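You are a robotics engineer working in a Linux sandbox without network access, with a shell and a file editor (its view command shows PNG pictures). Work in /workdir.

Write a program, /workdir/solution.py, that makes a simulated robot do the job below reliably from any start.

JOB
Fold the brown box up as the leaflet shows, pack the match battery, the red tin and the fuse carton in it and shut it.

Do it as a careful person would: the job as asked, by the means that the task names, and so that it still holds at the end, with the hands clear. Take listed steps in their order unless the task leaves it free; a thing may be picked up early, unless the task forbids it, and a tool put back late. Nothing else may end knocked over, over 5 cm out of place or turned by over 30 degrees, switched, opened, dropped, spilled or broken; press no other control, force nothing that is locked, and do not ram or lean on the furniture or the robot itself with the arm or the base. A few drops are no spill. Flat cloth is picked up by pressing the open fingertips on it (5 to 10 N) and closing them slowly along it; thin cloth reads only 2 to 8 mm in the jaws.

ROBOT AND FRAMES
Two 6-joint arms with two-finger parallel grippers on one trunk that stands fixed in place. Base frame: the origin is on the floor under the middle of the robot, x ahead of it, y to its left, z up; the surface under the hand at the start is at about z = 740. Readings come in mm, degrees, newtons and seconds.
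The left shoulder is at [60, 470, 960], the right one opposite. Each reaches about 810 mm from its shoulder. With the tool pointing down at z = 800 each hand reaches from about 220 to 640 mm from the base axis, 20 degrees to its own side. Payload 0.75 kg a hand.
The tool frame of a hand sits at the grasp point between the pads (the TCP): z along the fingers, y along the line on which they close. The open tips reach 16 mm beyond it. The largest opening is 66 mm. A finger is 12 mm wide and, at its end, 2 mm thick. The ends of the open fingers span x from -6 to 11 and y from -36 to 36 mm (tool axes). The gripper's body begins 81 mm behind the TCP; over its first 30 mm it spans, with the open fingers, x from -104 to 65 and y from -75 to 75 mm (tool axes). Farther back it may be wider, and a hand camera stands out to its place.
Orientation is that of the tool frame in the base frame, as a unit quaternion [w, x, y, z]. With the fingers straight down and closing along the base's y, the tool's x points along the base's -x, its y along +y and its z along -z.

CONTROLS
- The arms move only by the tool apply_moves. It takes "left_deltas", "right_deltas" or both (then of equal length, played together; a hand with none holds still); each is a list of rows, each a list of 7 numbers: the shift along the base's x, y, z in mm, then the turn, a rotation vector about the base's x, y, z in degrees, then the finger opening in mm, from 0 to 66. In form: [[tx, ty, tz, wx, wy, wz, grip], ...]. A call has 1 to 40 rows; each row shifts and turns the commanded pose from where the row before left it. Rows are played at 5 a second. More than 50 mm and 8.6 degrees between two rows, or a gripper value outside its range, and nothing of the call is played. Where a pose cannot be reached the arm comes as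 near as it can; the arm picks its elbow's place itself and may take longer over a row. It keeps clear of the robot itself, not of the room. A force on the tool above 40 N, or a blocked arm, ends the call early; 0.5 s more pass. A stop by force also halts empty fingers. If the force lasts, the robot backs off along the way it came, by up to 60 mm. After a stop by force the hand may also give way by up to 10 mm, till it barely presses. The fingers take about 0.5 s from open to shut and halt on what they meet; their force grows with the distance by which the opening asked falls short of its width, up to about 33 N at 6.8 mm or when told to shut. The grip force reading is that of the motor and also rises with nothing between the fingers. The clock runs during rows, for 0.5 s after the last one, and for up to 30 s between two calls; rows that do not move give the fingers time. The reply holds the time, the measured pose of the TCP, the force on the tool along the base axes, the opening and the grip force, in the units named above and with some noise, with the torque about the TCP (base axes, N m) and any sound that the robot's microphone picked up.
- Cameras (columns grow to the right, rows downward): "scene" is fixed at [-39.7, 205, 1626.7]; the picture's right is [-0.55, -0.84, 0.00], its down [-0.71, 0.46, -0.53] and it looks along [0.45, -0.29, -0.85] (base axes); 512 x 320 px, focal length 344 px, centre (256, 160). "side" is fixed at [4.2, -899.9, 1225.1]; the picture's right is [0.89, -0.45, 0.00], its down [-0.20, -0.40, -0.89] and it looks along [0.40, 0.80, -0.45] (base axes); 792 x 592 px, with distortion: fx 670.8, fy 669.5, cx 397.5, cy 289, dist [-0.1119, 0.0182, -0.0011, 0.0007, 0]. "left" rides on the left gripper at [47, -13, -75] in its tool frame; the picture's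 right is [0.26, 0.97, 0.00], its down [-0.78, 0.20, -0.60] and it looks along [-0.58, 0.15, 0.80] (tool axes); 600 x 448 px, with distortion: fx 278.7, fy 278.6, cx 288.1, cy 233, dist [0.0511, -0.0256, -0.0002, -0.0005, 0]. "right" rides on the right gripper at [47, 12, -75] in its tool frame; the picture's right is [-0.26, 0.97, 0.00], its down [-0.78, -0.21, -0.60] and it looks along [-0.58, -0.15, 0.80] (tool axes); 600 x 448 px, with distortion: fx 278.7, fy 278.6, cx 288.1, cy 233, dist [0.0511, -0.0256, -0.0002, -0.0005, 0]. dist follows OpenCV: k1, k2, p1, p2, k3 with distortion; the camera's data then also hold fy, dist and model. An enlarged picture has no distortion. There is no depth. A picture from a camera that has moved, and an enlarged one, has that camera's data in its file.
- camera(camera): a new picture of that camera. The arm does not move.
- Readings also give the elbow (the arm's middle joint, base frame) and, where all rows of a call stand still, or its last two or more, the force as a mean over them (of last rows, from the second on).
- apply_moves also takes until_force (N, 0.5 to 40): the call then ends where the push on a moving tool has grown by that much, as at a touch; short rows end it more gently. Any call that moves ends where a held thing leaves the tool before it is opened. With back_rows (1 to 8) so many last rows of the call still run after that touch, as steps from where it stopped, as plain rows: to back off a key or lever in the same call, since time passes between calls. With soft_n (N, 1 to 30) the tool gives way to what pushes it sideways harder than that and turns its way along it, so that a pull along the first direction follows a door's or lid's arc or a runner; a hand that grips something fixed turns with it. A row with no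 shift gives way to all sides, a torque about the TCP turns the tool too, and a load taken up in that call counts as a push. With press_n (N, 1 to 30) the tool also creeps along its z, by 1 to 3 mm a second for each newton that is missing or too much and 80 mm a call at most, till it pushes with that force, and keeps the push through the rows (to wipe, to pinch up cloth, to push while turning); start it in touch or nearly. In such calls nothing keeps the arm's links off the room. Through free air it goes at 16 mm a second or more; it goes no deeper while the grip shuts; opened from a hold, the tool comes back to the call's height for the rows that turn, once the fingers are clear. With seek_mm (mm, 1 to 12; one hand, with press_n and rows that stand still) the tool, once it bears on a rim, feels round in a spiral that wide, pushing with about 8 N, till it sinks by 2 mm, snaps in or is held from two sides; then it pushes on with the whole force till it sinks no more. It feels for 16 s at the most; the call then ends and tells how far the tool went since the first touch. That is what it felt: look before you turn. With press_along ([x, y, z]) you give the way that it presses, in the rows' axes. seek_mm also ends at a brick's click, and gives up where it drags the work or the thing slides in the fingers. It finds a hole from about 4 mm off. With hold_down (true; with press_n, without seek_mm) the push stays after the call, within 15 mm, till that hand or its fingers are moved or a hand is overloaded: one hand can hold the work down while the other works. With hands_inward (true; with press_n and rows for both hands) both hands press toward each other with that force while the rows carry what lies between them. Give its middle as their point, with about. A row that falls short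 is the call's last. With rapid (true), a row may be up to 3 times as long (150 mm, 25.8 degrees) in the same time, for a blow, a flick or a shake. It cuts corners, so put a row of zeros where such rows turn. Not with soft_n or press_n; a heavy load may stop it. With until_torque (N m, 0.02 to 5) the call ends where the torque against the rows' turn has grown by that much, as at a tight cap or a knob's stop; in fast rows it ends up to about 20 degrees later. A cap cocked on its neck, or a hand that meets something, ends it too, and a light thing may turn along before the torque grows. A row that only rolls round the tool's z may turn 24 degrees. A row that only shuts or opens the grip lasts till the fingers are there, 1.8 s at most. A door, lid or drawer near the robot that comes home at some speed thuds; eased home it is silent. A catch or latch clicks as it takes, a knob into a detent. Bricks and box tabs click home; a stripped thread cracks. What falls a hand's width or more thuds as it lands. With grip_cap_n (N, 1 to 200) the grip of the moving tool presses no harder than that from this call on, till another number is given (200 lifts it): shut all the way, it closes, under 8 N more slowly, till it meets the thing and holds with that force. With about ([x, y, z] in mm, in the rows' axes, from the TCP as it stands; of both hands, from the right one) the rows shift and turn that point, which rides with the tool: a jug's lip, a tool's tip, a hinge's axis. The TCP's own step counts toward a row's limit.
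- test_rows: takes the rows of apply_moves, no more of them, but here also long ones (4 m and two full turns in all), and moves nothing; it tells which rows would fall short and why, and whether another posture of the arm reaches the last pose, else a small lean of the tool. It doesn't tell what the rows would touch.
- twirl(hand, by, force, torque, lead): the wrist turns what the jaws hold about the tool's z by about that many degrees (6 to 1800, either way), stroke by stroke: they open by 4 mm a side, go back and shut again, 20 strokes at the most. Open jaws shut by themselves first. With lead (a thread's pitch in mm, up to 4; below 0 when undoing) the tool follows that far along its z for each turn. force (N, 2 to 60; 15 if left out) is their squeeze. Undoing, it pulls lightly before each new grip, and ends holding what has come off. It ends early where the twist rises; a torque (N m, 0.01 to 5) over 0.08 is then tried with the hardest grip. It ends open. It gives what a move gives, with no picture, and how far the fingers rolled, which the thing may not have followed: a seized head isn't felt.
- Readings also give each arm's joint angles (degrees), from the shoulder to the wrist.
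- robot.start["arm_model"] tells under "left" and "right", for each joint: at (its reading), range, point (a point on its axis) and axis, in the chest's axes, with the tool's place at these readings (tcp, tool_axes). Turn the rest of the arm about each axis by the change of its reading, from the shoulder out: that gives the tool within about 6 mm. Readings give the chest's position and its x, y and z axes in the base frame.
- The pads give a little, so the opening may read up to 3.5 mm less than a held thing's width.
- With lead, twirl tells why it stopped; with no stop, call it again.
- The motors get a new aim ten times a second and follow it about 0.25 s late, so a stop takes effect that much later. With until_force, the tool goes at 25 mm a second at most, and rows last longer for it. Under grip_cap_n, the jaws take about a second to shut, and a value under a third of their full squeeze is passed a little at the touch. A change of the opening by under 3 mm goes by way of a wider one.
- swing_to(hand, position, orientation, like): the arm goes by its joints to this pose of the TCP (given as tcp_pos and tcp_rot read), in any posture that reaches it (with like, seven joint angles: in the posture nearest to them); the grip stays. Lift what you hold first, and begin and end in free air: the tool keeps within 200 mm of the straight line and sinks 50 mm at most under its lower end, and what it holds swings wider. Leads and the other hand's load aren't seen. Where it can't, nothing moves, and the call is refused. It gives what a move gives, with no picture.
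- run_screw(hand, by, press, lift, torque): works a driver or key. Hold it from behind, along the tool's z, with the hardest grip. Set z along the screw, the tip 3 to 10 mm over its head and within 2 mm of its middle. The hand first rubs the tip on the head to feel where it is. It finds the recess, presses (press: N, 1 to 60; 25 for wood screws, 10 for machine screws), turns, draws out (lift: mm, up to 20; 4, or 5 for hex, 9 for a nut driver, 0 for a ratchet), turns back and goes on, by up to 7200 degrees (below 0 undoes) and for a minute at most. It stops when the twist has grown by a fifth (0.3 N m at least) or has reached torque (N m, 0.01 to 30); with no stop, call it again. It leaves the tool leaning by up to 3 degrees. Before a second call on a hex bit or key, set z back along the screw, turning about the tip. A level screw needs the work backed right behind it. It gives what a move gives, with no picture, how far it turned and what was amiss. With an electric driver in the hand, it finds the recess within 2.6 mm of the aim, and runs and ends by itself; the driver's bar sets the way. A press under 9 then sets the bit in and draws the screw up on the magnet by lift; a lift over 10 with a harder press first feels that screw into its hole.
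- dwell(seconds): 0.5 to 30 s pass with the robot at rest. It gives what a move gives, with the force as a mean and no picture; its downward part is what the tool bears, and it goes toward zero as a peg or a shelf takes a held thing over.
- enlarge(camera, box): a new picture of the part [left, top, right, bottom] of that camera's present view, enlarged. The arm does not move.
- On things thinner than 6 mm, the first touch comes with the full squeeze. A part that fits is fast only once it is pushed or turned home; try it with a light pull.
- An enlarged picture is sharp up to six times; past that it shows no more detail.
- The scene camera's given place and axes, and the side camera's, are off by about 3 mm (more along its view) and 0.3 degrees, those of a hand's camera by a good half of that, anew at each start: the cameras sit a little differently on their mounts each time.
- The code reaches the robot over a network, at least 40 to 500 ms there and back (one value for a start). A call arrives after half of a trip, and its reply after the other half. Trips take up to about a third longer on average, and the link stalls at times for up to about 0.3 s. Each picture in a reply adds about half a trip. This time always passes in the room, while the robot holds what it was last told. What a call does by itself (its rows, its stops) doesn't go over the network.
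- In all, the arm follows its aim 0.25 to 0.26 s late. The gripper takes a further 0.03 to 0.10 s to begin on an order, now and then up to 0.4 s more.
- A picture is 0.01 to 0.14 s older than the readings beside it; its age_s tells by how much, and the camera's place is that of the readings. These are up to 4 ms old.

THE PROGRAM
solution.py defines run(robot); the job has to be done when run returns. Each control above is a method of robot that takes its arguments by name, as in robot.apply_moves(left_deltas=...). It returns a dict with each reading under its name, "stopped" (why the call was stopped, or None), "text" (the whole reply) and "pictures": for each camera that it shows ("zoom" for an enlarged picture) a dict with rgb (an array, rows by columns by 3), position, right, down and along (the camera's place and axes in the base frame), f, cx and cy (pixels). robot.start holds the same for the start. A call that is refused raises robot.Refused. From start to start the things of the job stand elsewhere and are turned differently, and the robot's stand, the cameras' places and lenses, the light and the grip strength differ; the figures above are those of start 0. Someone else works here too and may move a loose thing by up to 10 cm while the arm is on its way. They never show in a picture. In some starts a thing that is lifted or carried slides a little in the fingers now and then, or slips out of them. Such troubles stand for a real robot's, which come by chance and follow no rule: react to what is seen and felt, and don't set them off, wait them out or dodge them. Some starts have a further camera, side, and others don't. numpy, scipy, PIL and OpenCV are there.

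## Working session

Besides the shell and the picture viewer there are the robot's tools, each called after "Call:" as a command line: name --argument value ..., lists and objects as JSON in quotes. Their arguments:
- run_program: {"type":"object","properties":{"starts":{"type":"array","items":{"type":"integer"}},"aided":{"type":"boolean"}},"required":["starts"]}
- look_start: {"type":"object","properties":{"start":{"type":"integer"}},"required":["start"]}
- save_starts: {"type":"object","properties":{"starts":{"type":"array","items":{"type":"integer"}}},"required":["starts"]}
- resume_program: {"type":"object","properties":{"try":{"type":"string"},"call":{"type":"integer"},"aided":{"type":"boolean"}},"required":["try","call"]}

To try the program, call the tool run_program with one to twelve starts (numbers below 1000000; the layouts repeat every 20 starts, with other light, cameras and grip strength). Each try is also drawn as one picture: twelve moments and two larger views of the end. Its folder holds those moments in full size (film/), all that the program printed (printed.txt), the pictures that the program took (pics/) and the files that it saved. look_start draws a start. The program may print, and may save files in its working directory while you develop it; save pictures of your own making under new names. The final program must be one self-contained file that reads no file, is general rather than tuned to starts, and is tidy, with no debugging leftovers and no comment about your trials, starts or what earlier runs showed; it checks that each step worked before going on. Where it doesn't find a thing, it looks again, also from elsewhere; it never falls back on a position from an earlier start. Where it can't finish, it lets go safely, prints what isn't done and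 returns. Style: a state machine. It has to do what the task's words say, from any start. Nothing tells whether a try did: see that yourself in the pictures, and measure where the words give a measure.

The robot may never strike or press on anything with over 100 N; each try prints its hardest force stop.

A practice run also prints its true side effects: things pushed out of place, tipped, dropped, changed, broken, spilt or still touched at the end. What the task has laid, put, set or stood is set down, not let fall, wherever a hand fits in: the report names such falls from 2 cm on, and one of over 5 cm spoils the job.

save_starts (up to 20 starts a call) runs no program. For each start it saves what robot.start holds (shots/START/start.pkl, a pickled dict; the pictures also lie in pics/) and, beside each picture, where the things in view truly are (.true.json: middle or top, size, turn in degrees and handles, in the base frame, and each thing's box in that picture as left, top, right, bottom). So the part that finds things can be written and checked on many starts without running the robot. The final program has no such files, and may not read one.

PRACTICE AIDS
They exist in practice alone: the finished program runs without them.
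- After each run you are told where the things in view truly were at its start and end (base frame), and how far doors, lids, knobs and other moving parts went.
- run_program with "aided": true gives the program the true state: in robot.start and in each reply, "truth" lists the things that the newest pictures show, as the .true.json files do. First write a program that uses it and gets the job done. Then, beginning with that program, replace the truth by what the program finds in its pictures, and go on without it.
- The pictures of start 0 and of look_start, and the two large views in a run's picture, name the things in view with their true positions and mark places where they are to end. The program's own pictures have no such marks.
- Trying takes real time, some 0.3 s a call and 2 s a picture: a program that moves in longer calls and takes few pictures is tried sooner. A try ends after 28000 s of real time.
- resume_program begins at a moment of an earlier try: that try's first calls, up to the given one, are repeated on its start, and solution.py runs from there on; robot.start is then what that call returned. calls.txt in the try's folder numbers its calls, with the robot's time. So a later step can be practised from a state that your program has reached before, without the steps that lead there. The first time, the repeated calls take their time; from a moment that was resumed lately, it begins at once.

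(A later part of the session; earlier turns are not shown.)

Call:
run_program --starts '[47,48,45,46,53,54,55,57,58,59,60,67]' --aided true

```text
start 47: the program ran to its end; ended at 1267 s after 673 calls; force stops 1, the hardest at 40 N; side effects: none; picture: runs/094_start47/film.png
truly, at the start (base frame, mm): brown box middle [311.0, -202.0, 741.0], turned -174.0 degrees; match battery middle [366.0, 228.0, 749.0], turned 105.0 degrees; brown box inside top [311.0, -204.0, 743.0], turned -174.0 degrees; red tin middle [369.0, 91.0, 751.0], turned 26.0 degrees; fuse carton middle [461.0, 89.0, 750.0], turned -163.0 degrees; brown box left back ear middle [448.0, -301.0, 741.0], turned to 0.0 degrees (shut 90.0, open 0.0); brown box left lid wing middle [449.0, -412.0, 741.0], turned to 0.0 degrees (shut 90.0, open 0.0); brown box left side middle [437.0, -190.0, 741.0], turned to 0.0 degrees (shut 90.0, open 0.0); brown box back wall middle [322.0, -314.0, 741.0], turned to -0.0 degrees (shut 90.0, open 0.0); brown box lid middle [333.0, -420.0, 741.0], turned to 0.0 degrees (shut 90.0, open 0.0); brown box inner wall middle [294.0, -34.0, 741.0], turned to -0.0 degrees (shut 90.0, open 0.0); brown box wall top middle [297.0, -62.0, 741.0], turned to -0.0 degrees (shut 90.0, open 0.0); brown box front wall middle [300.0, -91.0, 741.0], turned to -0.0 degrees (shut 90.0, open 0.0); brown box lid flap middle [343.0, -522.0, 741.0], turned to 0.0 degrees (shut 90.0, open 0.0); leaflet middle [702.0, -125.0, 873.0], turned -81.0 degrees; brown box left front ear middle [426.0, -78.0, 741.0], turned to -0.0 degrees (shut 90.0, open 0.0)
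truly, at the end (base frame, mm): brown box middle [364.0, 41.0, 741.0], turned -173.0 degrees; match battery middle [369.0, 5.0, 752.0], turned 96.0 degrees; brown box inside top [364.0, 39.0, 743.0], turned -173.0 degrees; red tin middle [317.0, 60.0, 754.0], turned 21.0 degrees; fuse carton middle [399.0, 69.0, 753.0], turned -174.0 degrees; brown box wall top middle [354.0, 124.0, 793.0], turned to 88.6 degrees (shut 90.0, open 0.0); brown box front wall middle [353.0, 127.0, 767.0], turned to 89.4 degrees (shut 90.0, open 0.0); brown box right front ear middle [282.0, 115.0, 767.0], turned to 89.6 degrees (shut 90.0, open 0.0); brown box inner wall middle [354.0, 120.0, 768.0], turned to 90.6 degrees (shut 90.0, open 0.0); brown box lid flap middle [355.0, 116.0, 769.0], turned to 86.6 degrees (shut 90.0, open 0.0); brown box left front ear middle [426.0, 132.0, 767.0], turned to 89.6 degrees (shut 90.0, open 0.0); brown box lid middle [364.0, 34.0, 791.0], turned to 93.1 degrees (shut 90.0, open 0.0); brown box right side middle [263.0, 29.0, 767.0], turned to 89.6 degrees (shut 90.0, open 0.0); brown box right lid wing middle [269.0, 26.0, 772.0], turned to 93.6 degrees (shut 90.0, open 0.0); brown box left lid wing middle [460.0, 48.0, 772.0], turned to 92.0 degrees (shut 90.0, open 0.0); brown box left side middle [465.0, 53.0, 767.0], turned to 89.6 degrees (shut 90.0, open 0.0)
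truly, parts that move: brown box left back ear turns from 90 (shut) to 0 (open) degrees: 0 at the start, -13 to 163.1 on the way, 89.4 at the end; brown box left lid wing turns from 90 (shut) to 0 (open) degrees: 0 at the start, 0 to 172 on the way, 92 at the end; brown box left side turns from 90 (shut) to 0 (open) degrees: 0 at the start, 0 to 143 on the way, 89.6 at the end; brown box back wall turns from 90 (shut) to 0 (open) degrees: -0 at the start, -2 to 90.5 on the way, 87.6 at the end; brown box lid turns from 90 (shut) to 0 (open) degrees: 0 at the start, -0.8 to 93.2 on the way, 93.1 at the end; brown box inner wall turns from 90 (shut) to 0 (open) degrees: -0 at the start, -0.1 to 124.6 on the way, 90.6 at the end; brown box wall top turns from 90 (shut) to 0 (open) degrees: -0 at the start, -0.7 to 91.3 on the way, 88.6 at the end; brown box front wall turns from 90 (shut) to 0 (open) degrees: -0 at the start, -6.3 to 90.5 on the way, 89.4 at the end
At 0 s: find the blank
At 63 s: make room for folding
At 120 s: make room for folding
At 146 s: make room for folding
At 169 s: make room for folding
At 169 s: raise the far side wall
At 262 s: raise the near side wall
At 364 s: turn the four ears in
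At 491 s: turn the four ears in
At 540 s: crease the inner wall
At 613 s: roll the front wall over and lock it
At 742 s: raise the far wing
At 825 s: raise the near wing
At 881 s: raise the near wing
At 965 s: raise the flap
At 1033 s: pack the battery, the tin and the carton
At 1067 s: pack the battery, the tin and the carton
At 1085 s: pack the battery, the tin and the carton
At 1116 s: pack the battery, the tin and the carton
At 1141 s: pack the battery, the tin and the carton
At 1161 s: shut the lid
The box is folded, packed and shut.

start 48: the program ran to its end; ended at 1000 s after 636 calls; force stops 2, the hardest at 46 N; side effects: none; picture: runs/094_start48/film.png
truly, at the start (base frame, mm): brown box middle [348.0, -199.0, 741.0], turned 160.0 degrees; match battery middle [484.0, 245.0, 749.0], turned 120.0 degrees; brown box inside top [348.0, -201.0, 743.0], turned 160.0 degrees; red tin middle [374.0, 103.0, 751.0], turned 156.0 degrees; fuse carton middle [557.0, 69.0, 750.0], turned -101.0 degrees; brown box front wall middle [386.0, -93.0, 741.0], turned to -0.0 degrees (shut 90.0, open 0.0); brown box wall top middle [395.0, -66.0, 741.0], turned to -0.0 degrees (shut 90.0, open 0.0); brown box right side middle [228.0, -157.0, 741.0], turned to 0.0 degrees (shut 90.0, open 0.0); brown box right front ear middle [266.0, -51.0, 741.0], turned to -0.0 degrees (shut 90.0, open 0.0); brown box inner wall middle [405.0, -40.0, 741.0], turned to -0.0 degrees (shut 90.0, open 0.0); brown box back wall middle [311.0, -305.0, 741.0], turned to -0.0 degrees (shut 90.0, open 0.0); brown box left side middle [468.0, -242.0, 741.0], turned to 0.0 degrees (shut 90.0, open 0.0); brown box left front ear middle [506.0, -136.0, 741.0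], turned to -0.0 degrees (shut 90.0, open 0.0); brown box right back ear middle [191.0, -262.0, 741.0], turned to 0.0 degrees (shut 90.0, open 0.0); brown box left back ear middle [431.0, -347.0, 741.0], turned to 0.0 degrees (shut 90.0, open 0.0); brown box lid middle [275.0, -406.0, 741.0], turned to 0.0 degrees (shut 90.0, open 0.0)
truly, at the end (base frame, mm): brown box middle [351.0, 68.0, 741.0], turned -172.0 degrees; match battery middle [351.0, 29.0, 752.0], turned 97.0 degrees; brown box inside top [351.0, 67.0, 743.0], turned -172.0 degrees; red tin middle [307.0, 84.0, 754.0], turned 157.0 degrees; fuse carton middle [388.0, 93.0, 753.0], turned -174.0 degrees; brown box wall top middle [340.0, 151.0, 792.0], turned to 90.9 degrees (shut 90.0, open 0.0); brown box front wall middle [339.0, 154.0, 767.0], turned to 89.4 degrees (shut 90.0, open 0.0); brown box right front ear middle [268.0, 141.0, 767.0], turned to 89.6 degrees (shut 90.0, open 0.0); brown box inner wall middle [340.0, 147.0, 767.0], turned to 88.3 degrees (shut 90.0, open 0.0); brown box lid flap middle [341.0, 143.0, 769.0], turned to 87.7 degrees (shut 90.0, open 0.0); brown box left front ear middle [412.0, 161.0, 767.0], turned to 89.6 degrees (shut 90.0, open 0.0); brown box lid middle [352.0, 62.0, 791.0], turned to 92.2 degrees (shut 90.0, open 0.0); brown box right lid wing middle [256.0, 52.0, 772.0], turned to 92.2 degrees (shut 90.0, open 0.0); brown box right side middle [250.0, 55.0, 767.0], turned to 89.3 degrees (shut 90.0, open 0.0); brown box left lid wing middle [446.0, 78.0, 772.0], turned to 93.2 degrees (shut 90.0, open 0.0); brown box left side middle [452.0, 82.0, 767.0], turned to 89.3 degrees (shut 90.0, open 0.0)
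truly, parts that move: brown box front wall turns from 90 (shut) to 0 (open) degrees: -0 at the start, -4 to 91.9 on the way, 89.4 at the end; brown box wall top turns from 90 (shut) to 0 (open) degrees: -0 at the start, -0.8 to 94.6 on the way, 90.9 at the end; brown box right side turns from 90 (shut) to 0 (open) degrees: 0 at the start, 0 to 145.2 on the way, 89.3 at the end; brown box right front ear turns from 90 (shut) to 0 (open) degrees: -0 at the start, -16.2 to 161.4 on the way, 89.6 at the end; brown box inner wall turns from 90 (shut) to 0 (open) degrees: -0 at the start, -0 to 123 on the way, 88.3 at the end; brown box back wall turns from 90 (shut) to 0 (open) degrees: -0 at the start, -1.6 to 90.5 on the way, 88.5 at the end; brown box left side turns from 90 (shut) to 0 (open) degrees: 0 at the start, 0 to 143.5 on the way, 89.3 at the end; brown box left front ear turns from 90 (shut) to 0 (open) degrees: -0 at the start, -14.3 to 161.7 on the way, 89.6 at the end
At 0 s: find the blank
At 53 s: make room for folding
At 97 s: make room for folding
At 114 s: make room for folding
At 129 s: make room for folding
At 147 s: make room for folding
At 147 s: raise the far side wall
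At 226 s: raise the near side wall
At 321 s: turn the four ears in
At 432 s: crease the inner wall
At 500 s: roll the front wall over and lock it
At 598 s: raise the far wing
At 667 s: raise the near wing
At 766 s: raise the flap
At 829 s: pack the battery, the tin and the carton
At 866 s: pack the battery, the tin and the carton
At 883 s: pack the battery, the tin and the carton
At 900 s: pack the battery, the tin and the carton
At 915 s: shut the lid
The box is folded, packed and shut.

start 45: the program ran to its end; ended at 1099 s after 702 calls; force stops 3, the hardest at 40 N; side effects: none; picture: runs/094_start45/film.png
truly, at the start (base frame, mm): brown box middle [286.0, -191.0, 741.0], turned -164.0 degrees; match battery middle [261.0, 189.0, 749.0], turned 19.0 degrees; brown box inside top [287.0, -193.0, 743.0], turned -164.0 degrees; red tin middle [385.0, 86.0, 751.0], turned -81.0 degrees; fuse carton middle [470.0, 131.0, 750.0], turned 71.0 degrees; brown box left front ear middle [377.0, -48.0, 741.0], turned to -0.0 degrees (shut 90.0, open 0.0); brown box inner wall middle [239.0, -28.0, 741.0], turned to -0.0 degrees (shut 90.0, open 0.0); brown box wall top middle [247.0, -56.0, 741.0], turned to -0.0 degrees (shut 90.0, open 0.0); brown box front wall middle [255.0, -83.0, 741.0], turned to -0.0 degrees (shut 90.0, open 0.0); brown box left side middle [409.0, -156.0, 741.0], turned to 0.0 degrees (shut 90.0, open 0.0); brown box back wall middle [318.0, -299.0, 741.0], turned to -0.0 degrees (shut 90.0, open 0.0); brown box left back ear middle [440.0, -263.0, 741.0], turned to 0.0 degrees (shut 90.0, open 0.0); brown box right side middle [164.0, -227.0, 741.0], turned to 0.0 degrees (shut 90.0, open 0.0); brown box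 right back ear middle [196.0, -334.0, 741.0], turned to 0.0 degrees (shut 90.0, open 0.0); brown box lid middle [348.0, -402.0, 741.0], turned to 0.0 degrees (shut 90.0, open 0.0); brown box left lid wing middle [461.0, -372.0, 741.0], turned to 0.0 degrees (shut 90.0, open 0.0)
truly, at the end (base frame, mm): brown box middle [352.0, 51.0, 741.0], turned -173.0 degrees; match battery middle [356.0, 13.0, 752.0], turned 98.0 degrees; brown box inside top [352.0, 50.0, 743.0], turned -173.0 degrees; red tin middle [307.0, 68.0, 754.0], turned -83.0 degrees; brown box wall top middle [341.0, 134.0, 792.0], turned to 91.1 degrees (shut 90.0, open 0.0); brown box front wall middle [341.0, 138.0, 767.0], turned to 89.4 degrees (shut 90.0, open 0.0); brown box right front ear middle [269.0, 125.0, 767.0], turned to 89.6 degrees (shut 90.0, open 0.0); brown box inner wall middle [342.0, 131.0, 767.0], turned to 88.1 degrees (shut 90.0, open 0.0); brown box lid flap middle [342.0, 127.0, 765.0], turned to 88.4 degrees (shut 90.0, open 0.0); brown box left front ear middle [413.0, 143.0, 767.0], turned to 89.6 degrees (shut 90.0, open 0.0); brown box lid middle [352.0, 47.0, 789.0], turned to 91.9 degrees (shut 90.0, open 0.0); brown box right lid wing middle [257.0, 37.0, 770.0], turned to 93.0 degrees (shut 90.0, open 0.0); brown box right side middle [251.0, 39.0, 767.0], turned to 89.4 degrees (shut 90.0, open 0.0); brown box left lid wing middle [447.0, 61.0, 770.0], turned to 94.1 degrees (shut 90.0, open 0.0); brown box left side middle [453.0, 64.0, 767.0], turned to 89.4 degrees (shut 90.0, open 0.0); brown box right back ear middle [289.0, -40.0, 767.0], turned to 89.8 degrees (shut 90.0, open 0.0)
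truly, parts that move: brown box left front ear turns from 90 (shut) to 0 (open) degrees: -0 at the start, -15.7 to 162 on the way, 89.6 at the end; brown box inner wall turns from 90 (shut) to 0 (open) degrees: -0 at the start, -0 to 121.8 on the way, 88.1 at the end; brown box wall top turns from 90 (shut) to 0 (open) degrees: -0 at the start, -0.7 to 94.1 on the way, 91.1 at the end; brown box front wall turns from 90 (shut) to 0 (open) degrees: -0 at the start, -4.6 to 90.7 on the way, 89.4 at the end; brown box left side turns from 90 (shut) to 0 (open) degrees: 0 at the start, 0 to 144.2 on the way, 89.4 at the end; brown box back wall turns from 90 (shut) to 0 (open) degrees: -0 at the start, -1.3 to 90.5 on the way, 90.2 at the end; brown box left back ear turns from 90 (shut) to 0 (open) degrees: 0 at the start, -15.8 to 162.1 on the way, 89.8 at the end; brown box right side turns from 90 (shut) to 0 (open) degrees: 0 at the start, 0 to 146.5 on the way, 89.4 at the end
At 0 s: find the blank
At 49 s: make room for folding
Setback: the match battery was missed
At 91 s: make room for folding
At 117 s: make room for folding
At 136 s: make room for folding
At 156 s: make room for folding
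At 156 s: raise the far side wall
At 238 s: raise the near side wall
At 331 s: raise the near side wall
At 372 s: turn the four ears in
At 486 s: crease the inner wall
At 556 s: roll the front wall over and lock it
At 659 s: raise the far wing
At 735 s: raise the near wing
At 806 s: raise the near wing
At 850 s: raise the flap
At 904 s: raise the flap
At 931 s: pack the battery, the tin and the carton
At 957 s: pack the battery, the tin and the carton
At 977 s: pack the battery, the tin and the carton
At 995 s: pack the battery, the tin and the carton
At 1011 s: shut the lid
The box is folded, packed and shut.

start 46: the program ran to its end; ended at 1195 s after 727 calls; force stops 3, the hardest at 42 N; side effects: none; picture: runs/094_start46/film.png
truly, at the start (base frame, mm): brown box middle [337.0, -123.0, 741.0], turned 159.0 degrees; match battery middle [333.0, 186.0, 749.0], turned 7.0 degrees; brown box inside top [337.0, -125.0, 743.0], turned 159.0 degrees; red tin middle [429.0, 151.0, 751.0], turned -1.0 degrees; fuse carton middle [506.0, 171.0, 750.0], turned -179.0 degrees; brown box inner wall middle [397.0, 35.0, 741.0], turned to -0.0 degrees (shut 90.0, open 0.0); brown box wall top middle [387.0, 9.0, 741.0], turned to -0.0 degrees (shut 90.0, open 0.0); brown box right front ear middle [258.0, 27.0, 741.0], turned to -0.0 degrees (shut 90.0, open 0.0); brown box front wall middle [377.0, -18.0, 741.0], turned to -0.0 degrees (shut 90.0, open 0.0); brown box right side middle [218.0, -78.0, 741.0], turned to 0.0 degrees (shut 90.0, open 0.0); brown box right back ear middle [179.0, -183.0, 741.0], turned to 0.0 degrees (shut 90.0, open 0.0); brown box back wall middle [297.0, -228.0, 741.0], turned to -0.0 degrees (shut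 90.0, open 0.0); brown box left front ear middle [496.0, -63.0, 741.0], turned to -0.0 degrees (shut 90.0, open 0.0); brown box left side middle [456.0, -168.0, 741.0], turned to 0.0 degrees (shut 90.0, open 0.0); brown box right lid wing middle [149.0, -290.0, 741.0], turned to 0.0 degrees (shut 90.0, open 0.0); brown box lid middle [260.0, -328.0, 741.0], turned to -0.0 degrees (shut 90.0, open 0.0)
truly, at the end (base frame, mm): brown box middle [355.0, 60.0, 741.0], turned -171.0 degrees; match battery middle [365.0, 23.0, 752.0], turned 98.0 degrees; brown box inside top [355.0, 59.0, 743.0], turned -171.0 degrees; red tin middle [310.0, 77.0, 754.0], turned -2.0 degrees; fuse carton middle [394.0, 88.0, 753.0], turned -171.0 degrees; brown box wall top middle [342.0, 143.0, 792.0], turned to 90.9 degrees (shut 90.0, open 0.0); brown box front wall middle [342.0, 146.0, 767.0], turned to 89.4 degrees (shut 90.0, open 0.0); brown box inner wall middle [343.0, 139.0, 767.0], turned to 88.3 degrees (shut 90.0, open 0.0); brown box lid flap middle [343.0, 135.0, 769.0], turned to 87.4 degrees (shut 90.0, open 0.0); brown box right front ear middle [270.0, 132.0, 767.0], turned to 89.6 degrees (shut 90.0, open 0.0); brown box left front ear middle [414.0, 154.0, 767.0], turned to 89.6 degrees (shut 90.0, open 0.0); brown box lid middle [356.0, 54.0, 791.0], turned to 92.5 degrees (shut 90.0, open 0.0); brown box right lid wing middle [260.0, 42.0, 771.0], turned to 93.3 degrees (shut 90.0, open 0.0); brown box right side middle [254.0, 45.0, 767.0], turned to 89.4 degrees (shut 90.0, open 0.0); brown box left lid wing middle [451.0, 72.0, 771.0], turned to 90.1 degrees (shut 90.0, open 0.0); brown box left side middle [455.0, 76.0, 767.0], turned to 89.3 degrees (shut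 90.0, open 0.0)
truly, parts that move: brown box inner wall turns from 90 (shut) to 0 (open) degrees: -0 at the start, -0 to 121.8 on the way, 88.3 at the end; brown box wall top turns from 90 (shut) to 0 (open) degrees: -0 at the start, -0.8 to 93.7 on the way, 90.9 at the end; brown box right front ear turns from 90 (shut) to 0 (open) degrees: -0 at the start, -20.4 to 161.3 on the way, 89.6 at the end; brown box front wall turns from 90 (shut) to 0 (open) degrees: -0 at the start, -5.3 to 90.6 on the way, 89.4 at the end; brown box right side turns from 90 (shut) to 0 (open) degrees: 0 at the start, 0 to 146.7 on the way, 89.4 at the end; brown box right back ear turns from 90 (shut) to 0 (open) degrees: 0 at the start, -8.6 to 161.5 on the way, 89.6 at the end; brown box back wall turns from 90 (shut) to 0 (open) degrees: -0 at the start, -1.7 to 90.5 on the way, 88.4 at the end; brown box left front ear turns from 90 (shut) to 0 (open) degrees: -0 at the start, -8.7 to 164.2 on the way, 89.6 at the end
At 0 s: find the blank
At 57 s: make room for folding
At 113 s: make room for folding
At 132 s: make room for folding
At 151 s: make room for folding
At 151 s: raise the far side wall
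At 229 s: raise the near side wall
At 303 s: raise the near side wall
At 349 s: raise the near side wall
At 408 s: turn the four ears in
At 523 s: crease the inner wall
At 586 s: roll the front wall over and lock it
At 696 s: raise the far wing
At 772 s: raise the far wing
At 837 s: raise the near wing
At 934 s: raise the flap
At 1004 s: pack the battery, the tin and the carton
At 1045 s: pack the battery, the tin and the carton
At 1064 s: pack the battery, the tin and the carton
At 1084 s: pack the battery, the tin and the carton
At 1101 s: shut the lid
The box is folded, packed and shut.

start 53: the program ran to its end; ended at 1268 s after 836 calls; force stops 10, the hardest at 48 N; side effects: none; picture: runs/094_start53/film.png
truly, at the start (base frame, mm): brown box middle [311.0, -270.0, 741.0], turned -180.0 degrees; match battery middle [381.0, 145.0, 749.0], turned 28.0 degrees; brown box inside top [311.0, -272.0, 743.0], turned -180.0 degrees; red tin middle [346.0, 19.0, 751.0], turned -180.0 degrees; fuse carton middle [515.0, -48.0, 750.0], turned 100.0 degrees; brown box inner wall middle [310.0, -101.0, 741.0], turned to -0.0 degrees (shut 90.0, open 0.0); brown box back wall middle [311.0, -383.0, 741.0], turned to -0.0 degrees (shut 90.0, open 0.0); brown box wall top middle [310.0, -129.0, 741.0], turned to -0.0 degrees (shut 90.0, open 0.0); brown box left back ear middle [438.0, -382.0, 741.0], turned to 0.0 degrees (shut 90.0, open 0.0); brown box front wall middle [311.0, -158.0, 741.0], turned to -0.0 degrees (shut 90.0, open 0.0); brown box left side middle [438.0, -270.0, 741.0], turned to 0.0 degrees (shut 90.0, open 0.0); brown box lid middle [312.0, -490.0, 741.0], turned to 0.0 degrees (shut 90.0, open 0.0); brown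 box left front ear middle [438.0, -157.0, 741.0], turned to -0.0 degrees (shut 90.0, open 0.0); brown box left lid wing middle [429.0, -493.0, 741.0], turned to 0.0 degrees (shut 90.0, open 0.0); brown box right lid wing middle [195.0, -493.0, 741.0], turned to 0.0 degrees (shut 90.0, open 0.0); brown box lid flap middle [312.0, -592.0, 741.0], turned to 0.0 degrees (shut 90.0, open 0.0)
truly, at the end (base frame, mm): brown box middle [387.0, 60.0, 741.0], turned -169.0 degrees; match battery middle [397.0, 21.0, 752.0], turned 101.0 degrees; brown box inside top [388.0, 58.0, 743.0], turned -169.0 degrees; red tin middle [340.0, 78.0, 754.0], turned -177.0 degrees; fuse carton middle [420.0, 92.0, 753.0], turned -168.0 degrees; brown box wall top middle [371.0, 142.0, 793.0], turned to 88.4 degrees (shut 90.0, open 0.0); brown box front wall middle [371.0, 145.0, 767.0], turned to 89.4 degrees (shut 90.0, open 0.0); brown box right front ear middle [300.0, 128.0, 767.0], turned to 89.6 degrees (shut 90.0, open 0.0); brown box lid flap middle [373.0, 134.0, 773.0], turned to 87.6 degrees (shut 90.0, open 0.0); brown box inner wall middle [372.0, 138.0, 768.0], turned to 90.8 degrees (shut 90.0, open 0.0); brown box left front ear middle [442.0, 156.0, 767.0], turned to 89.6 degrees (shut 90.0, open 0.0); brown box lid middle [389.0, 53.0, 793.0], turned to 92.0 degrees (shut 90.0, open 0.0); brown box right lid wing middle [294.0, 38.0, 773.0], turned to 92.0 degrees (shut 90.0, open 0.0); brown box right side middle [288.0, 40.0, 767.0], turned to 89.3 degrees (shut 90.0, open 0.0); brown box left lid wing middle [483.0, 75.0, 773.0], turned to 91.5 degrees (shut 90.0, open 0.0); brown box left side middle [487.0, 80.0, 767.0], turned to 90.1 degrees (shut 90.0, open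 0.0)
truly, parts that move: brown box inner wall turns from 90 (shut) to 0 (open) degrees: -0 at the start, -0 to 125.1 on the way, 90.8 at the end; brown box back wall turns from 90 (shut) to 0 (open) degrees: -0 at the start, -3 to 88.6 on the way, 87.5 at the end; brown box wall top turns from 90 (shut) to 0 (open) degrees: -0 at the start, -1.5 to 90.9 on the way, 88.4 at the end; brown box left back ear turns from 90 (shut) to 0 (open) degrees: 0 at the start, -9 to 160.1 on the way, 89.5 at the end; brown box front wall turns from 90 (shut) to 0 (open) degrees: -0 at the start, -5.1 to 97.2 on the way, 89.4 at the end; brown box left side turns from 90 (shut) to 0 (open) degrees: 0 at the start, 0 to 141 on the way, 90.1 at the end; brown box lid turns from 90 (shut) to 0 (open) degrees: 0 at the start, -0.5 to 92.2 on the way, 92 at the end; brown box left front ear turns from 90 (shut) to 0 (open) degrees: -0 at the start, -8.9 to 122.1 on the way, 89.6 at the end
At 0 s: find the blank
At 48 s: make room for folding
At 96 s: make room for folding
At 115 s: make room for folding
At 137 s: make room for folding
At 157 s: make room for folding
At 157 s: raise the far side wall
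At 229 s: raise the near side wall
At 317 s: turn the four ears in
At 415 s: turn the four ears in
At 483 s: crease the inner wall
At 552 s: roll the front wall over and lock it
At 631 s: roll the front wall over and lock it
At 705 s: roll the front wall over and lock it
At 778 s: roll the front wall over and lock it
At 874 s: raise the far wing
At 946 s: raise the near wing
At 1035 s: raise the flap
At 1090 s: pack the battery, the tin and the carton
At 1127 s: pack the battery, the tin and the carton
At 1146 s: pack the battery, the tin and the carton
At 1164 s: pack the battery, the tin and the carton
At 1179 s: shut the lid
The box is folded, packed and shut.

start 54: the program ran to its end; ended at 242 s after 136 calls; force stops 0; side effects: none; picture: runs/094_start54/film.png
truly, at the start (base frame, mm): brown box middle [288.0, -121.0, 741.0], turned 166.0 degrees; match battery middle [254.0, 297.0, 749.0], turned -5.0 degrees; brown box inside top [288.0, -123.0, 743.0], turned 166.0 degrees; red tin middle [275.0, 155.0, 751.0], turned 15.0 degrees; fuse carton middle [390.0, 178.0, 750.0], turned 43.0 degrees; brown box left side middle [411.0, -152.0, 741.0], turned to 0.0 degrees (shut 90.0, open 0.0); brown box front wall middle [316.0, -12.0, 741.0], turned to -0.0 degrees (shut 90.0, open 0.0); brown box left front ear middle [439.0, -43.0, 741.0], turned to -0.0 degrees (shut 90.0, open 0.0); brown box wall top middle [323.0, 16.0, 741.0], turned to -0.0 degrees (shut 90.0, open 0.0); brown box back wall middle [260.0, -230.0, 741.0], turned to -0.0 degrees (shut 90.0, open 0.0); brown box inner wall middle [330.0, 43.0, 741.0], turned to -0.0 degrees (shut 90.0, open 0.0); brown box left back ear middle [384.0, -261.0, 741.0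], turned to 0.0 degrees (shut 90.0, open 0.0); brown box right side middle [165.0, -89.0, 741.0], turned to 0.0 degrees (shut 90.0, open 0.0); brown box right front ear middle [193.0, 19.0, 741.0], turned to -0.0 degrees (shut 90.0, open 0.0); leaflet middle [632.0, -68.0, 873.0], turned -94.0 degrees; brown box lid middle [234.0, -333.0, 741.0], turned to 0.0 degrees (shut 90.0, open 0.0)
truly, at the end (base frame, mm): brown box middle [288.0, -121.0, 741.0], turned 166.0 degrees; match battery middle [254.0, 297.0, 749.0], turned -5.0 degrees; brown box inside top [288.0, -123.0, 743.0], turned 166.0 degrees; red tin middle [275.0, 155.0, 751.0], turned 15.0 degrees; fuse carton middle [390.0, 178.0, 750.0], turned 43.0 degrees; brown box left side middle [411.0, -152.0, 741.0], turned to 0.0 degrees (shut 90.0, open 0.0); brown box back wall middle [260.0, -230.0, 741.0], turned to -0.0 degrees (shut 90.0, open 0.0); brown box front wall middle [316.0, -12.0, 741.0], turned to -0.0 degrees (shut 90.0, open 0.0); brown box left back ear middle [384.0, -261.0, 741.0], turned to 0.0 degrees (shut 90.0, open 0.0); brown box left front ear middle [439.0, -43.0, 741.0], turned to -0.0 degrees (shut 90.0, open 0.0); brown box wall top middle [323.0, 16.0, 741.0], turned to -0.0 degrees (shut 90.0, open 0.0); brown box right side middle [165.0, -89.0, 741.0], turned to 0.0 degrees (shut 90.0, open 0.0); brown box inner wall middle [330.0, 43.0, 741.0], turned to -0.0 degrees (shut 90.0, open 0.0); brown box right front ear middle [193.0, 19.0, 741.0], turned to -0.0 degrees (shut 90.0, open 0.0); brown box lid middle [234.0, -333.0, 741.0], turned to 0.0 degrees (shut 90.0, open 0.0); brown box left lid wing middle [346.0, -365.0, 741.0], turned to 0.0 degrees (shut 90.0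, open 0.0)
truly, parts that move: brown box left side turns from 90 (shut) to 0 (open) degrees: 0 at the start, 0 to 0 on the way, 0 at the end; brown box front wall turns from 90 (shut) to 0 (open) degrees: -0 at the start, -0 to -0 on the way, -0 at the end; brown box left front ear turns from 90 (shut) to 0 (open) degrees: -0 at the start, -0 to -0 on the way, -0 at the end; brown box wall top turns from 90 (shut) to 0 (open) degrees: -0 at the start, -0 to -0 on the way, -0 at the end; brown box back wall turns from 90 (shut) to 0 (open) degrees: -0 at the start, -0 to -0 on the way, -0 at the end; brown box inner wall turns from 90 (shut) to 0 (open) degrees: -0 at the start, -0 to -0 on the way, -0 at the end; brown box left back ear turns from 90 (shut) to 0 (open) degrees: 0 at the start, 0 to 0 on the way, 0 at the end; brown box right side turns from 90 (shut) to 0 (open) degrees: 0 at the start, 0 to 0 on the way, 0 at the end
At 0 s: find the blank
Setback: the blank is not to be seen
At 59 s: find the blank
Setback: the blank is not to be seen
At 119 s: find the blank
Setback: the blank is not to be seen
At 180 s: find the blank
Setback: the blank is not to be seen

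start 55: the program ran to its end; ended at 739 s after 489 calls; force stops 4, the hardest at 46 N; side effects: none; picture: runs/094_start55/film.png
truly, at the start (base frame, mm): brown box middle [316.0, -6.0, 741.0], turned 174.0 degrees; match battery middle [346.0, 224.0, 749.0], turned -81.0 degrees; brown box inside top [316.0, -8.0, 743.0], turned 174.0 degrees; red tin middle [516.0, 372.0, 751.0], turned 127.0 degrees; fuse carton middle [517.0, 255.0, 750.0], turned 170.0 degrees; brown box left side middle [442.0, -19.0, 741.0], turned to 0.0 degrees (shut 90.0, open 0.0); brown box back wall middle [304.0, -118.0, 741.0], turned to -0.0 degrees (shut 90.0, open 0.0); brown box front wall middle [327.0, 106.0, 741.0], turned to -0.0 degrees (shut 90.0, open 0.0); brown box left back ear middle [431.0, -130.0, 741.0], turned to 0.0 degrees (shut 90.0, open 0.0); brown box left front ear middle [453.0, 93.0, 741.0], turned to -0.0 degrees (shut 90.0, open 0.0); brown box wall top middle [330.0, 134.0, 741.0], turned to -0.0 degrees (shut 90.0, open 0.0); brown box right side middle [189.0, 7.0, 741.0], turned to 0.0 degrees (shut 90.0, open 0.0); brown box inner wall middle [333.0, 163.0, 741.0], turned to -0.0 degrees (shut 90.0, open 0.0); brown box right back ear middle [178.0, -104.0, 741.0], turned to 0.0 degrees (shut 90.0, open 0.0); brown box right front ear middle [201.0, 119.0, 741.0], turned to -0.0 degrees (shut 90.0, open 0.0); brown box lid middle [294.0, -224.0, 741.0], turned to 0.0 degrees (shut 90.0, open 0.0)
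truly, at the end (base frame, mm): brown box middle [376.0, -14.0, 742.0], turned 172.0 degrees; match battery middle [271.0, 270.0, 749.0], turned -91.0 degrees; brown box inside top [376.0, -16.0, 743.0], turned 172.0 degrees; red tin middle [516.0, 372.0, 751.0], turned 127.0 degrees; fuse carton middle [517.0, 255.0, 750.0], turned 170.0 degrees; brown box inner wall middle [389.0, 83.0, 802.0], turned to 71.9 degrees (shut 90.0, open 0.0); brown box right back ear middle [288.0, -90.0, 771.0], turned to 82.9 degrees (shut 90.0, open 0.0); brown box wall top middle [391.0, 103.0, 785.0], turned to 24.4 degrees (shut 90.0, open 0.0); brown box right side middle [271.0, 0.0, 767.0], turned to 81.0 degrees (shut 90.0, open 0.0); brown box left back ear middle [443.0, -110.0, 772.0], turned to 83.0 degrees (shut 90.0, open 0.0); brown box right front ear middle [311.0, 81.0, 771.0], turned to 84.4 degrees (shut 90.0, open 0.0); brown box left side middle [482.0, -28.0, 767.0], turned to 78.4 degrees (shut 90.0, open 0.0); brown box left front ear middle [465.0, 61.0, 772.0], turned to 84.2 degrees (shut 90.0, open 0.0); brown box front wall middle [389.0, 87.0, 762.0], turned to 52.3 degrees (shut 90.0, open 0.0); brown box back wall middle [361.0, -125.0, 742.0], turned to -0.0 degrees (shut 90.0, open 0.0); brown box lid middle [347.0, -232.0, 741.0], turned to 0.0 degrees (shut 90.0, open 0.0)
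truly, parts that move: brown box left side turns from 90 (shut) to 0 (open) degrees: 0 at the start, 0 to 139.3 on the way, 78.4 at the end; brown box back wall turns from 90 (shut) to 0 (open) degrees: -0 at the start, -1.2 to 1.2 on the way, -0 at the end; brown box front wall turns from 90 (shut) to 0 (open) degrees: -0 at the start, -4.5 to 92.2 on the way, 52.3 at the end; brown box left back ear turns from 90 (shut) to 0 (open) degrees: 0 at the start, -6.2 to 161 on the way, 83 at the end; brown box left front ear turns from 90 (shut) to 0 (open) degrees: -0 at the start, -6.1 to 162.9 on the way, 84.2 at the end; brown box wall top turns from 90 (shut) to 0 (open) degrees: -0 at the start, -0.9 to 52.4 on the way, 24.4 at the end; brown box right side turns from 90 (shut) to 0 (open) degrees: 0 at the start, 0 to 144.4 on the way, 81 at the end; brown box inner wall turns from 90 (shut) to 0 (open) degrees: -0 at the start, -0 to 124.3 on the way, 71.9 at the end
At 0 s: find the blank
At 51 s: make room for folding
At 117 s: make room for folding
At 117 s: raise the far side wall
At 198 s: raise the near side wall
At 234 s: raise the near side wall
At 303 s: turn the four ears in
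At 413 s: crease the inner wall
At 471 s: roll the front wall over and lock it
At 548 s: roll the front wall over and lock it
At 608 s: roll the front wall over and lock it
At 677 s: roll the front wall over and lock it

start 57: the program ran to its end; ended at 1260 s after 829 calls; force stops 6, the hardest at 48 N; side effects: none; picture: runs/094_start57/film.png
truly, at the start (base frame, mm): brown box middle [431.0, -230.0, 741.0], turned 159.0 degrees; match battery middle [319.0, 161.0, 749.0], turned -108.0 degrees; brown box inside top [430.0, -232.0, 743.0], turned 159.0 degrees; red tin middle [365.0, 40.0, 751.0], turned -36.0 degrees; fuse carton middle [468.0, 88.0, 750.0], turned -73.0 degrees; brown box back wall middle [391.0, -335.0, 741.0], turned to -0.0 degrees (shut 90.0, open 0.0); brown box right back ear middle [272.0, -288.0, 741.0], turned to 0.0 degrees (shut 90.0, open 0.0); brown box right side middle [312.0, -184.0, 741.0], turned to 0.0 degrees (shut 90.0, open 0.0); brown box right front ear middle [353.0, -79.0, 741.0], turned to -0.0 degrees (shut 90.0, open 0.0); brown box lid middle [352.0, -434.0, 741.0], turned to 0.0 degrees (shut 90.0, open 0.0); brown box right lid wing middle [242.0, -395.0, 741.0], turned to 0.0 degrees (shut 90.0, open 0.0); brown box inner wall middle [492.0, -72.0, 741.0], turned to -0.0 degrees (shut 90.0, open 0.0); brown box left back ear middle [509.0, -380.0, 741.0], turned to 0.0 degrees (shut 90.0, open 0.0); brown box front wall middle [472.0, -125.0, 741.0], turned to -0.0 degrees (shut 90.0, open 0.0); brown box wall top middle [482.0, -98.0, 741.0], turned to -0.0 degrees (shut 90.0, open 0.0); brown box left side middle [550.0, -276.0, 741.0], turned to 0.0 degrees (shut 90.0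, open 0.0)
truly, at the end (base frame, mm): brown box middle [350.0, 64.0, 741.0], turned -173.0 degrees; match battery middle [354.0, 30.0, 752.0], turned -84.0 degrees; brown box inside top [350.0, 62.0, 743.0], turned -173.0 degrees; red tin middle [303.0, 82.0, 754.0], turned -36.0 degrees; fuse carton middle [383.0, 91.0, 753.0], turned 7.0 degrees; brown box wall top middle [339.0, 146.0, 792.0], turned to 91.2 degrees (shut 90.0, open 0.0); brown box front wall middle [339.0, 150.0, 767.0], turned to 89.4 degrees (shut 90.0, open 0.0); brown box right front ear middle [267.0, 137.0, 767.0], turned to 89.6 degrees (shut 90.0, open 0.0); brown box inner wall middle [340.0, 143.0, 767.0], turned to 88.0 degrees (shut 90.0, open 0.0); brown box lid flap middle [340.0, 139.0, 765.0], turned to 87.8 degrees (shut 90.0, open 0.0); brown box left front ear middle [411.0, 156.0, 767.0], turned to 89.6 degrees (shut 90.0, open 0.0); brown box lid middle [351.0, 58.0, 790.0], turned to 92.3 degrees (shut 90.0, open 0.0); brown box right lid wing middle [254.0, 48.0, 770.0], turned to 89.4 degrees (shut 90.0, open 0.0); brown box right side middle [249.0, 50.0, 767.0], turned to 89.5 degrees (shut 90.0, open 0.0); brown box left lid wing middle [446.0, 74.0, 770.0], turned to 90.4 degrees (shut 90.0, open 0.0); brown box left side middle [451.0, 77.0, 767.0], turned to 89.5 degrees (shut 90.0, open 0.0)
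truly, parts that move: brown box back wall turns from 90 (shut) to 0 (open) degrees: -0 at the start, -2.1 to 90.5 on the way, 89.8 at the end; brown box right back ear turns from 90 (shut) to 0 (open) degrees: 0 at the start, -2.2 to 161.2 on the way, 89.6 at the end; brown box right side turns from 90 (shut) to 0 (open) degrees: 0 at the start, 0 to 131.9 on the way, 89.5 at the end; brown box right front ear turns from 90 (shut) to 0 (open) degrees: -0 at the start, -1.6 to 160.7 on the way, 89.6 at the end; brown box lid turns from 90 (shut) to 0 (open) degrees: 0 at the start, -0.9 to 92.3 on the way, 92.3 at the end; brown box right lid wing turns from 90 (shut) to 0 (open) degrees: 0 at the start, 0 to 172 on the way, 89.4 at the end; brown box inner wall turns from 90 (shut) to 0 (open) degrees: -0 at the start, -0.1 to 125.9 on the way, 88 at the end; brown box left back ear turns from 90 (shut) to 0 (open) degrees: 0 at the start, -10.1 to 161.6 on the way, 89.6 at the end
At 0 s: find the blank
At 52 s: make room for folding
At 97 s: make room for folding
At 116 s: make room for folding
At 135 s: make room for folding
At 135 s: raise the far side wall
At 202 s: raise the far side wall
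At 258 s: raise the near side wall
At 343 s: raise the near side wall
At 399 s: turn the four ears in
At 512 s: crease the inner wall
At 571 s: roll the front wall over and lock it
At 673 s: roll the front wall over and lock it
At 748 s: roll the front wall over and lock it
At 843 s: raise the far wing
At 913 s: raise the near wing
At 1000 s: raise the flap
At 1055 s: pack the battery, the tin and the carton
At 1080 s: pack the battery, the tin and the carton
At 1122 s: pack the battery, the tin and the carton
At 1141 s: pack the battery, the tin and the carton
At 1158 s: pack the battery, the tin and the carton
At 1174 s: shut the lid
The box is folded, packed and shut.

start 58: the program ran to its end; ended at 939 s after 579 calls; force stops 2, the hardest at 40 N; side effects: none; picture: runs/094_start58/film.png
truly, at the start (base frame, mm): brown box middle [356.0, -1.0, 741.0], turned 179.0 degrees; match battery middle [269.0, 285.0, 749.0], turned -75.0 degrees; brown box inside top [356.0, -3.0, 743.0], turned 179.0 degrees; red tin middle [438.0, 292.0, 751.0], turned 45.0 degrees; fuse carton middle [584.0, 311.0, 750.0], turned -160.0 degrees; brown box right side middle [229.0, 1.0, 741.0], turned to 0.0 degrees (shut 90.0, open 0.0); brown box right back ear middle [228.0, -111.0, 741.0], turned to 0.0 degrees (shut 90.0, open 0.0); brown box back wall middle [355.0, -113.0, 741.0], turned to -0.0 degrees (shut 90.0, open 0.0); brown box right front ear middle [230.0, 113.0, 741.0], turned to -0.0 degrees (shut 90.0, open 0.0); brown box front wall middle [357.0, 111.0, 741.0], turned to -0.0 degrees (shut 90.0, open 0.0); brown box wall top middle [357.0, 140.0, 741.0], turned to -0.0 degrees (shut 90.0, open 0.0); brown box inner wall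 middle [358.0, 169.0, 741.0], turned to -0.0 degrees (shut 90.0, open 0.0); brown box left side middle [483.0, -2.0, 741.0], turned to 0.0 degrees (shut 90.0, open 0.0); brown box right lid wing middle [236.0, -222.0, 741.0], turned to 0.0 degrees (shut 90.0, open 0.0); brown box lid middle [353.0, -220.0, 741.0], turned to 0.0 degrees (shut 90.0, open 0.0); brown box left back ear middle [482.0, -114.0, 741.0], turned to 0.0 degrees (shut 90.0, open 0.0)
truly, at the end (base frame, mm): brown box middle [351.0, 37.0, 741.0], turned -176.0 degrees; match battery middle [359.0, 0.0, 752.0], turned -86.0 degrees; brown box inside top [351.0, 36.0, 743.0], turned -176.0 degrees; red tin middle [308.0, 55.0, 754.0], turned 44.0 degrees; fuse carton middle [388.0, 64.0, 753.0], turned -176.0 degrees; brown box wall top middle [344.0, 121.0, 792.0], turned to 91.4 degrees (shut 90.0, open 0.0); brown box front wall middle [344.0, 124.0, 767.0], turned to 89.4 degrees (shut 90.0, open 0.0); brown box right front ear middle [272.0, 115.0, 767.0], turned to 89.6 degrees (shut 90.0, open 0.0); brown box inner wall middle [344.0, 117.0, 767.0], turned to 87.8 degrees (shut 90.0, open 0.0); brown box lid flap middle [345.0, 112.0, 769.0], turned to 86.6 degrees (shut 90.0, open 0.0); brown box left front ear middle [416.0, 126.0, 767.0], turned to 89.6 degrees (shut 90.0, open 0.0); brown box lid middle [351.0, 30.0, 792.0], turned to 93.1 degrees (shut 90.0, open 0.0); brown box right side middle [249.0, 30.0, 767.0], turned to 89.5 degrees (shut 90.0, open 0.0); brown box right lid wing middle [255.0, 26.0, 772.0], turned to 92.3 degrees (shut 90.0, open 0.0); brown box left lid wing middle [446.0, 41.0, 772.0], turned to 93.2 degrees (shut 90.0, open 0.0); brown box left side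 middle [452.0, 45.0, 767.0], turned to 89.5 degrees (shut 90.0, open 0.0)
truly, parts that move: brown box right side turns from 90 (shut) to 0 (open) degrees: 0 at the start, 0 to 145.2 on the way, 89.5 at the end; brown box right back ear turns from 90 (shut) to 0 (open) degrees: 0 at the start, -17.3 to 160.6 on the way, 89.4 at the end; brown box back wall turns from 90 (shut) to 0 (open) degrees: -0 at the start, -2.4 to 90.5 on the way, 87.6 at the end; brown box right front ear turns from 90 (shut) to 0 (open) degrees: -0 at the start, -17.1 to 160.1 on the way, 89.6 at the end; brown box front wall turns from 90 (shut) to 0 (open) degrees: -0 at the start, -4.6 to 91.1 on the way, 89.4 at the end; brown box wall top turns from 90 (shut) to 0 (open) degrees: -0 at the start, -0.8 to 92.8 on the way, 91.4 at the end; brown box inner wall turns from 90 (shut) to 0 (open) degrees: -0 at the start, -0 to 121.7 on the way, 87.8 at the end; brown box left side turns from 90 (shut) to 0 (open) degrees: 0 at the start, 0 to 142.9 on the way, 89.5 at the end
At 0 s: find the blank
At 51 s: make room for folding
At 104 s: raise the far side wall
At 189 s: raise the near side wall
At 274 s: turn the four ears in
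At 385 s: crease the inner wall
At 446 s: roll the front wall over and lock it
At 548 s: raise the far wing
At 625 s: raise the near wing
At 714 s: raise the flap
At 770 s: pack the battery, the tin and the carton
At 796 s: pack the battery, the tin and the carton
At 815 s: pack the battery, the tin and the carton
At 834 s: pack the battery, the tin and the carton
At 850 s: shut the lid
The box is folded, packed and shut.

start 59: the program ran to its end; ended at 1118 s after 649 calls; force stops 3, the hardest at 43 N; side effects: none; picture: runs/094_start59/film.png
truly, at the start (base frame, mm): brown box middle [361.0, -204.0, 741.0], turned 159.0 degrees; match battery middle [320.0, 86.0, 749.0], turned -1.0 degrees; brown box inside top [361.0, -206.0, 743.0], turned 159.0 degrees; red tin middle [470.0, 134.0, 751.0], turned 169.0 degrees; fuse carton middle [525.0, 46.0, 750.0], turned 128.0 degrees; brown box back wall middle [321.0, -309.0, 741.0], turned to -0.0 degrees (shut 90.0, open 0.0); brown box front wall middle [401.0, -99.0, 741.0], turned to -0.0 degrees (shut 90.0, open 0.0); brown box left side middle [480.0, -250.0, 741.0], turned to 0.0 degrees (shut 90.0, open 0.0); brown box right side middle [243.0, -159.0, 741.0], turned to 0.0 degrees (shut 90.0, open 0.0); brown box wall top middle [412.0, -72.0, 741.0], turned to -0.0 degrees (shut 90.0, open 0.0); brown box left back ear middle [440.0, -354.0, 741.0], turned to 0.0 degrees (shut 90.0, open 0.0); brown box right back ear middle [203.0, -264.0, 741.0], turned to 0.0 degrees (shut 90.0, open 0.0); brown box left front ear middle [520.0, -144.0, 741.0], turned to -0.0 degrees (shut 90.0, open 0.0); brown box right front ear middle [283.0, -54.0, 741.0], turned to -0.0 degrees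 (shut 90.0, open 0.0); brown box inner wall middle [422.0, -46.0, 741.0], turned to -0.0 degrees (shut 90.0, open 0.0); brown box lid middle [283.0, -409.0, 741.0], turned to 0.0 degrees (shut 90.0, open 0.0)
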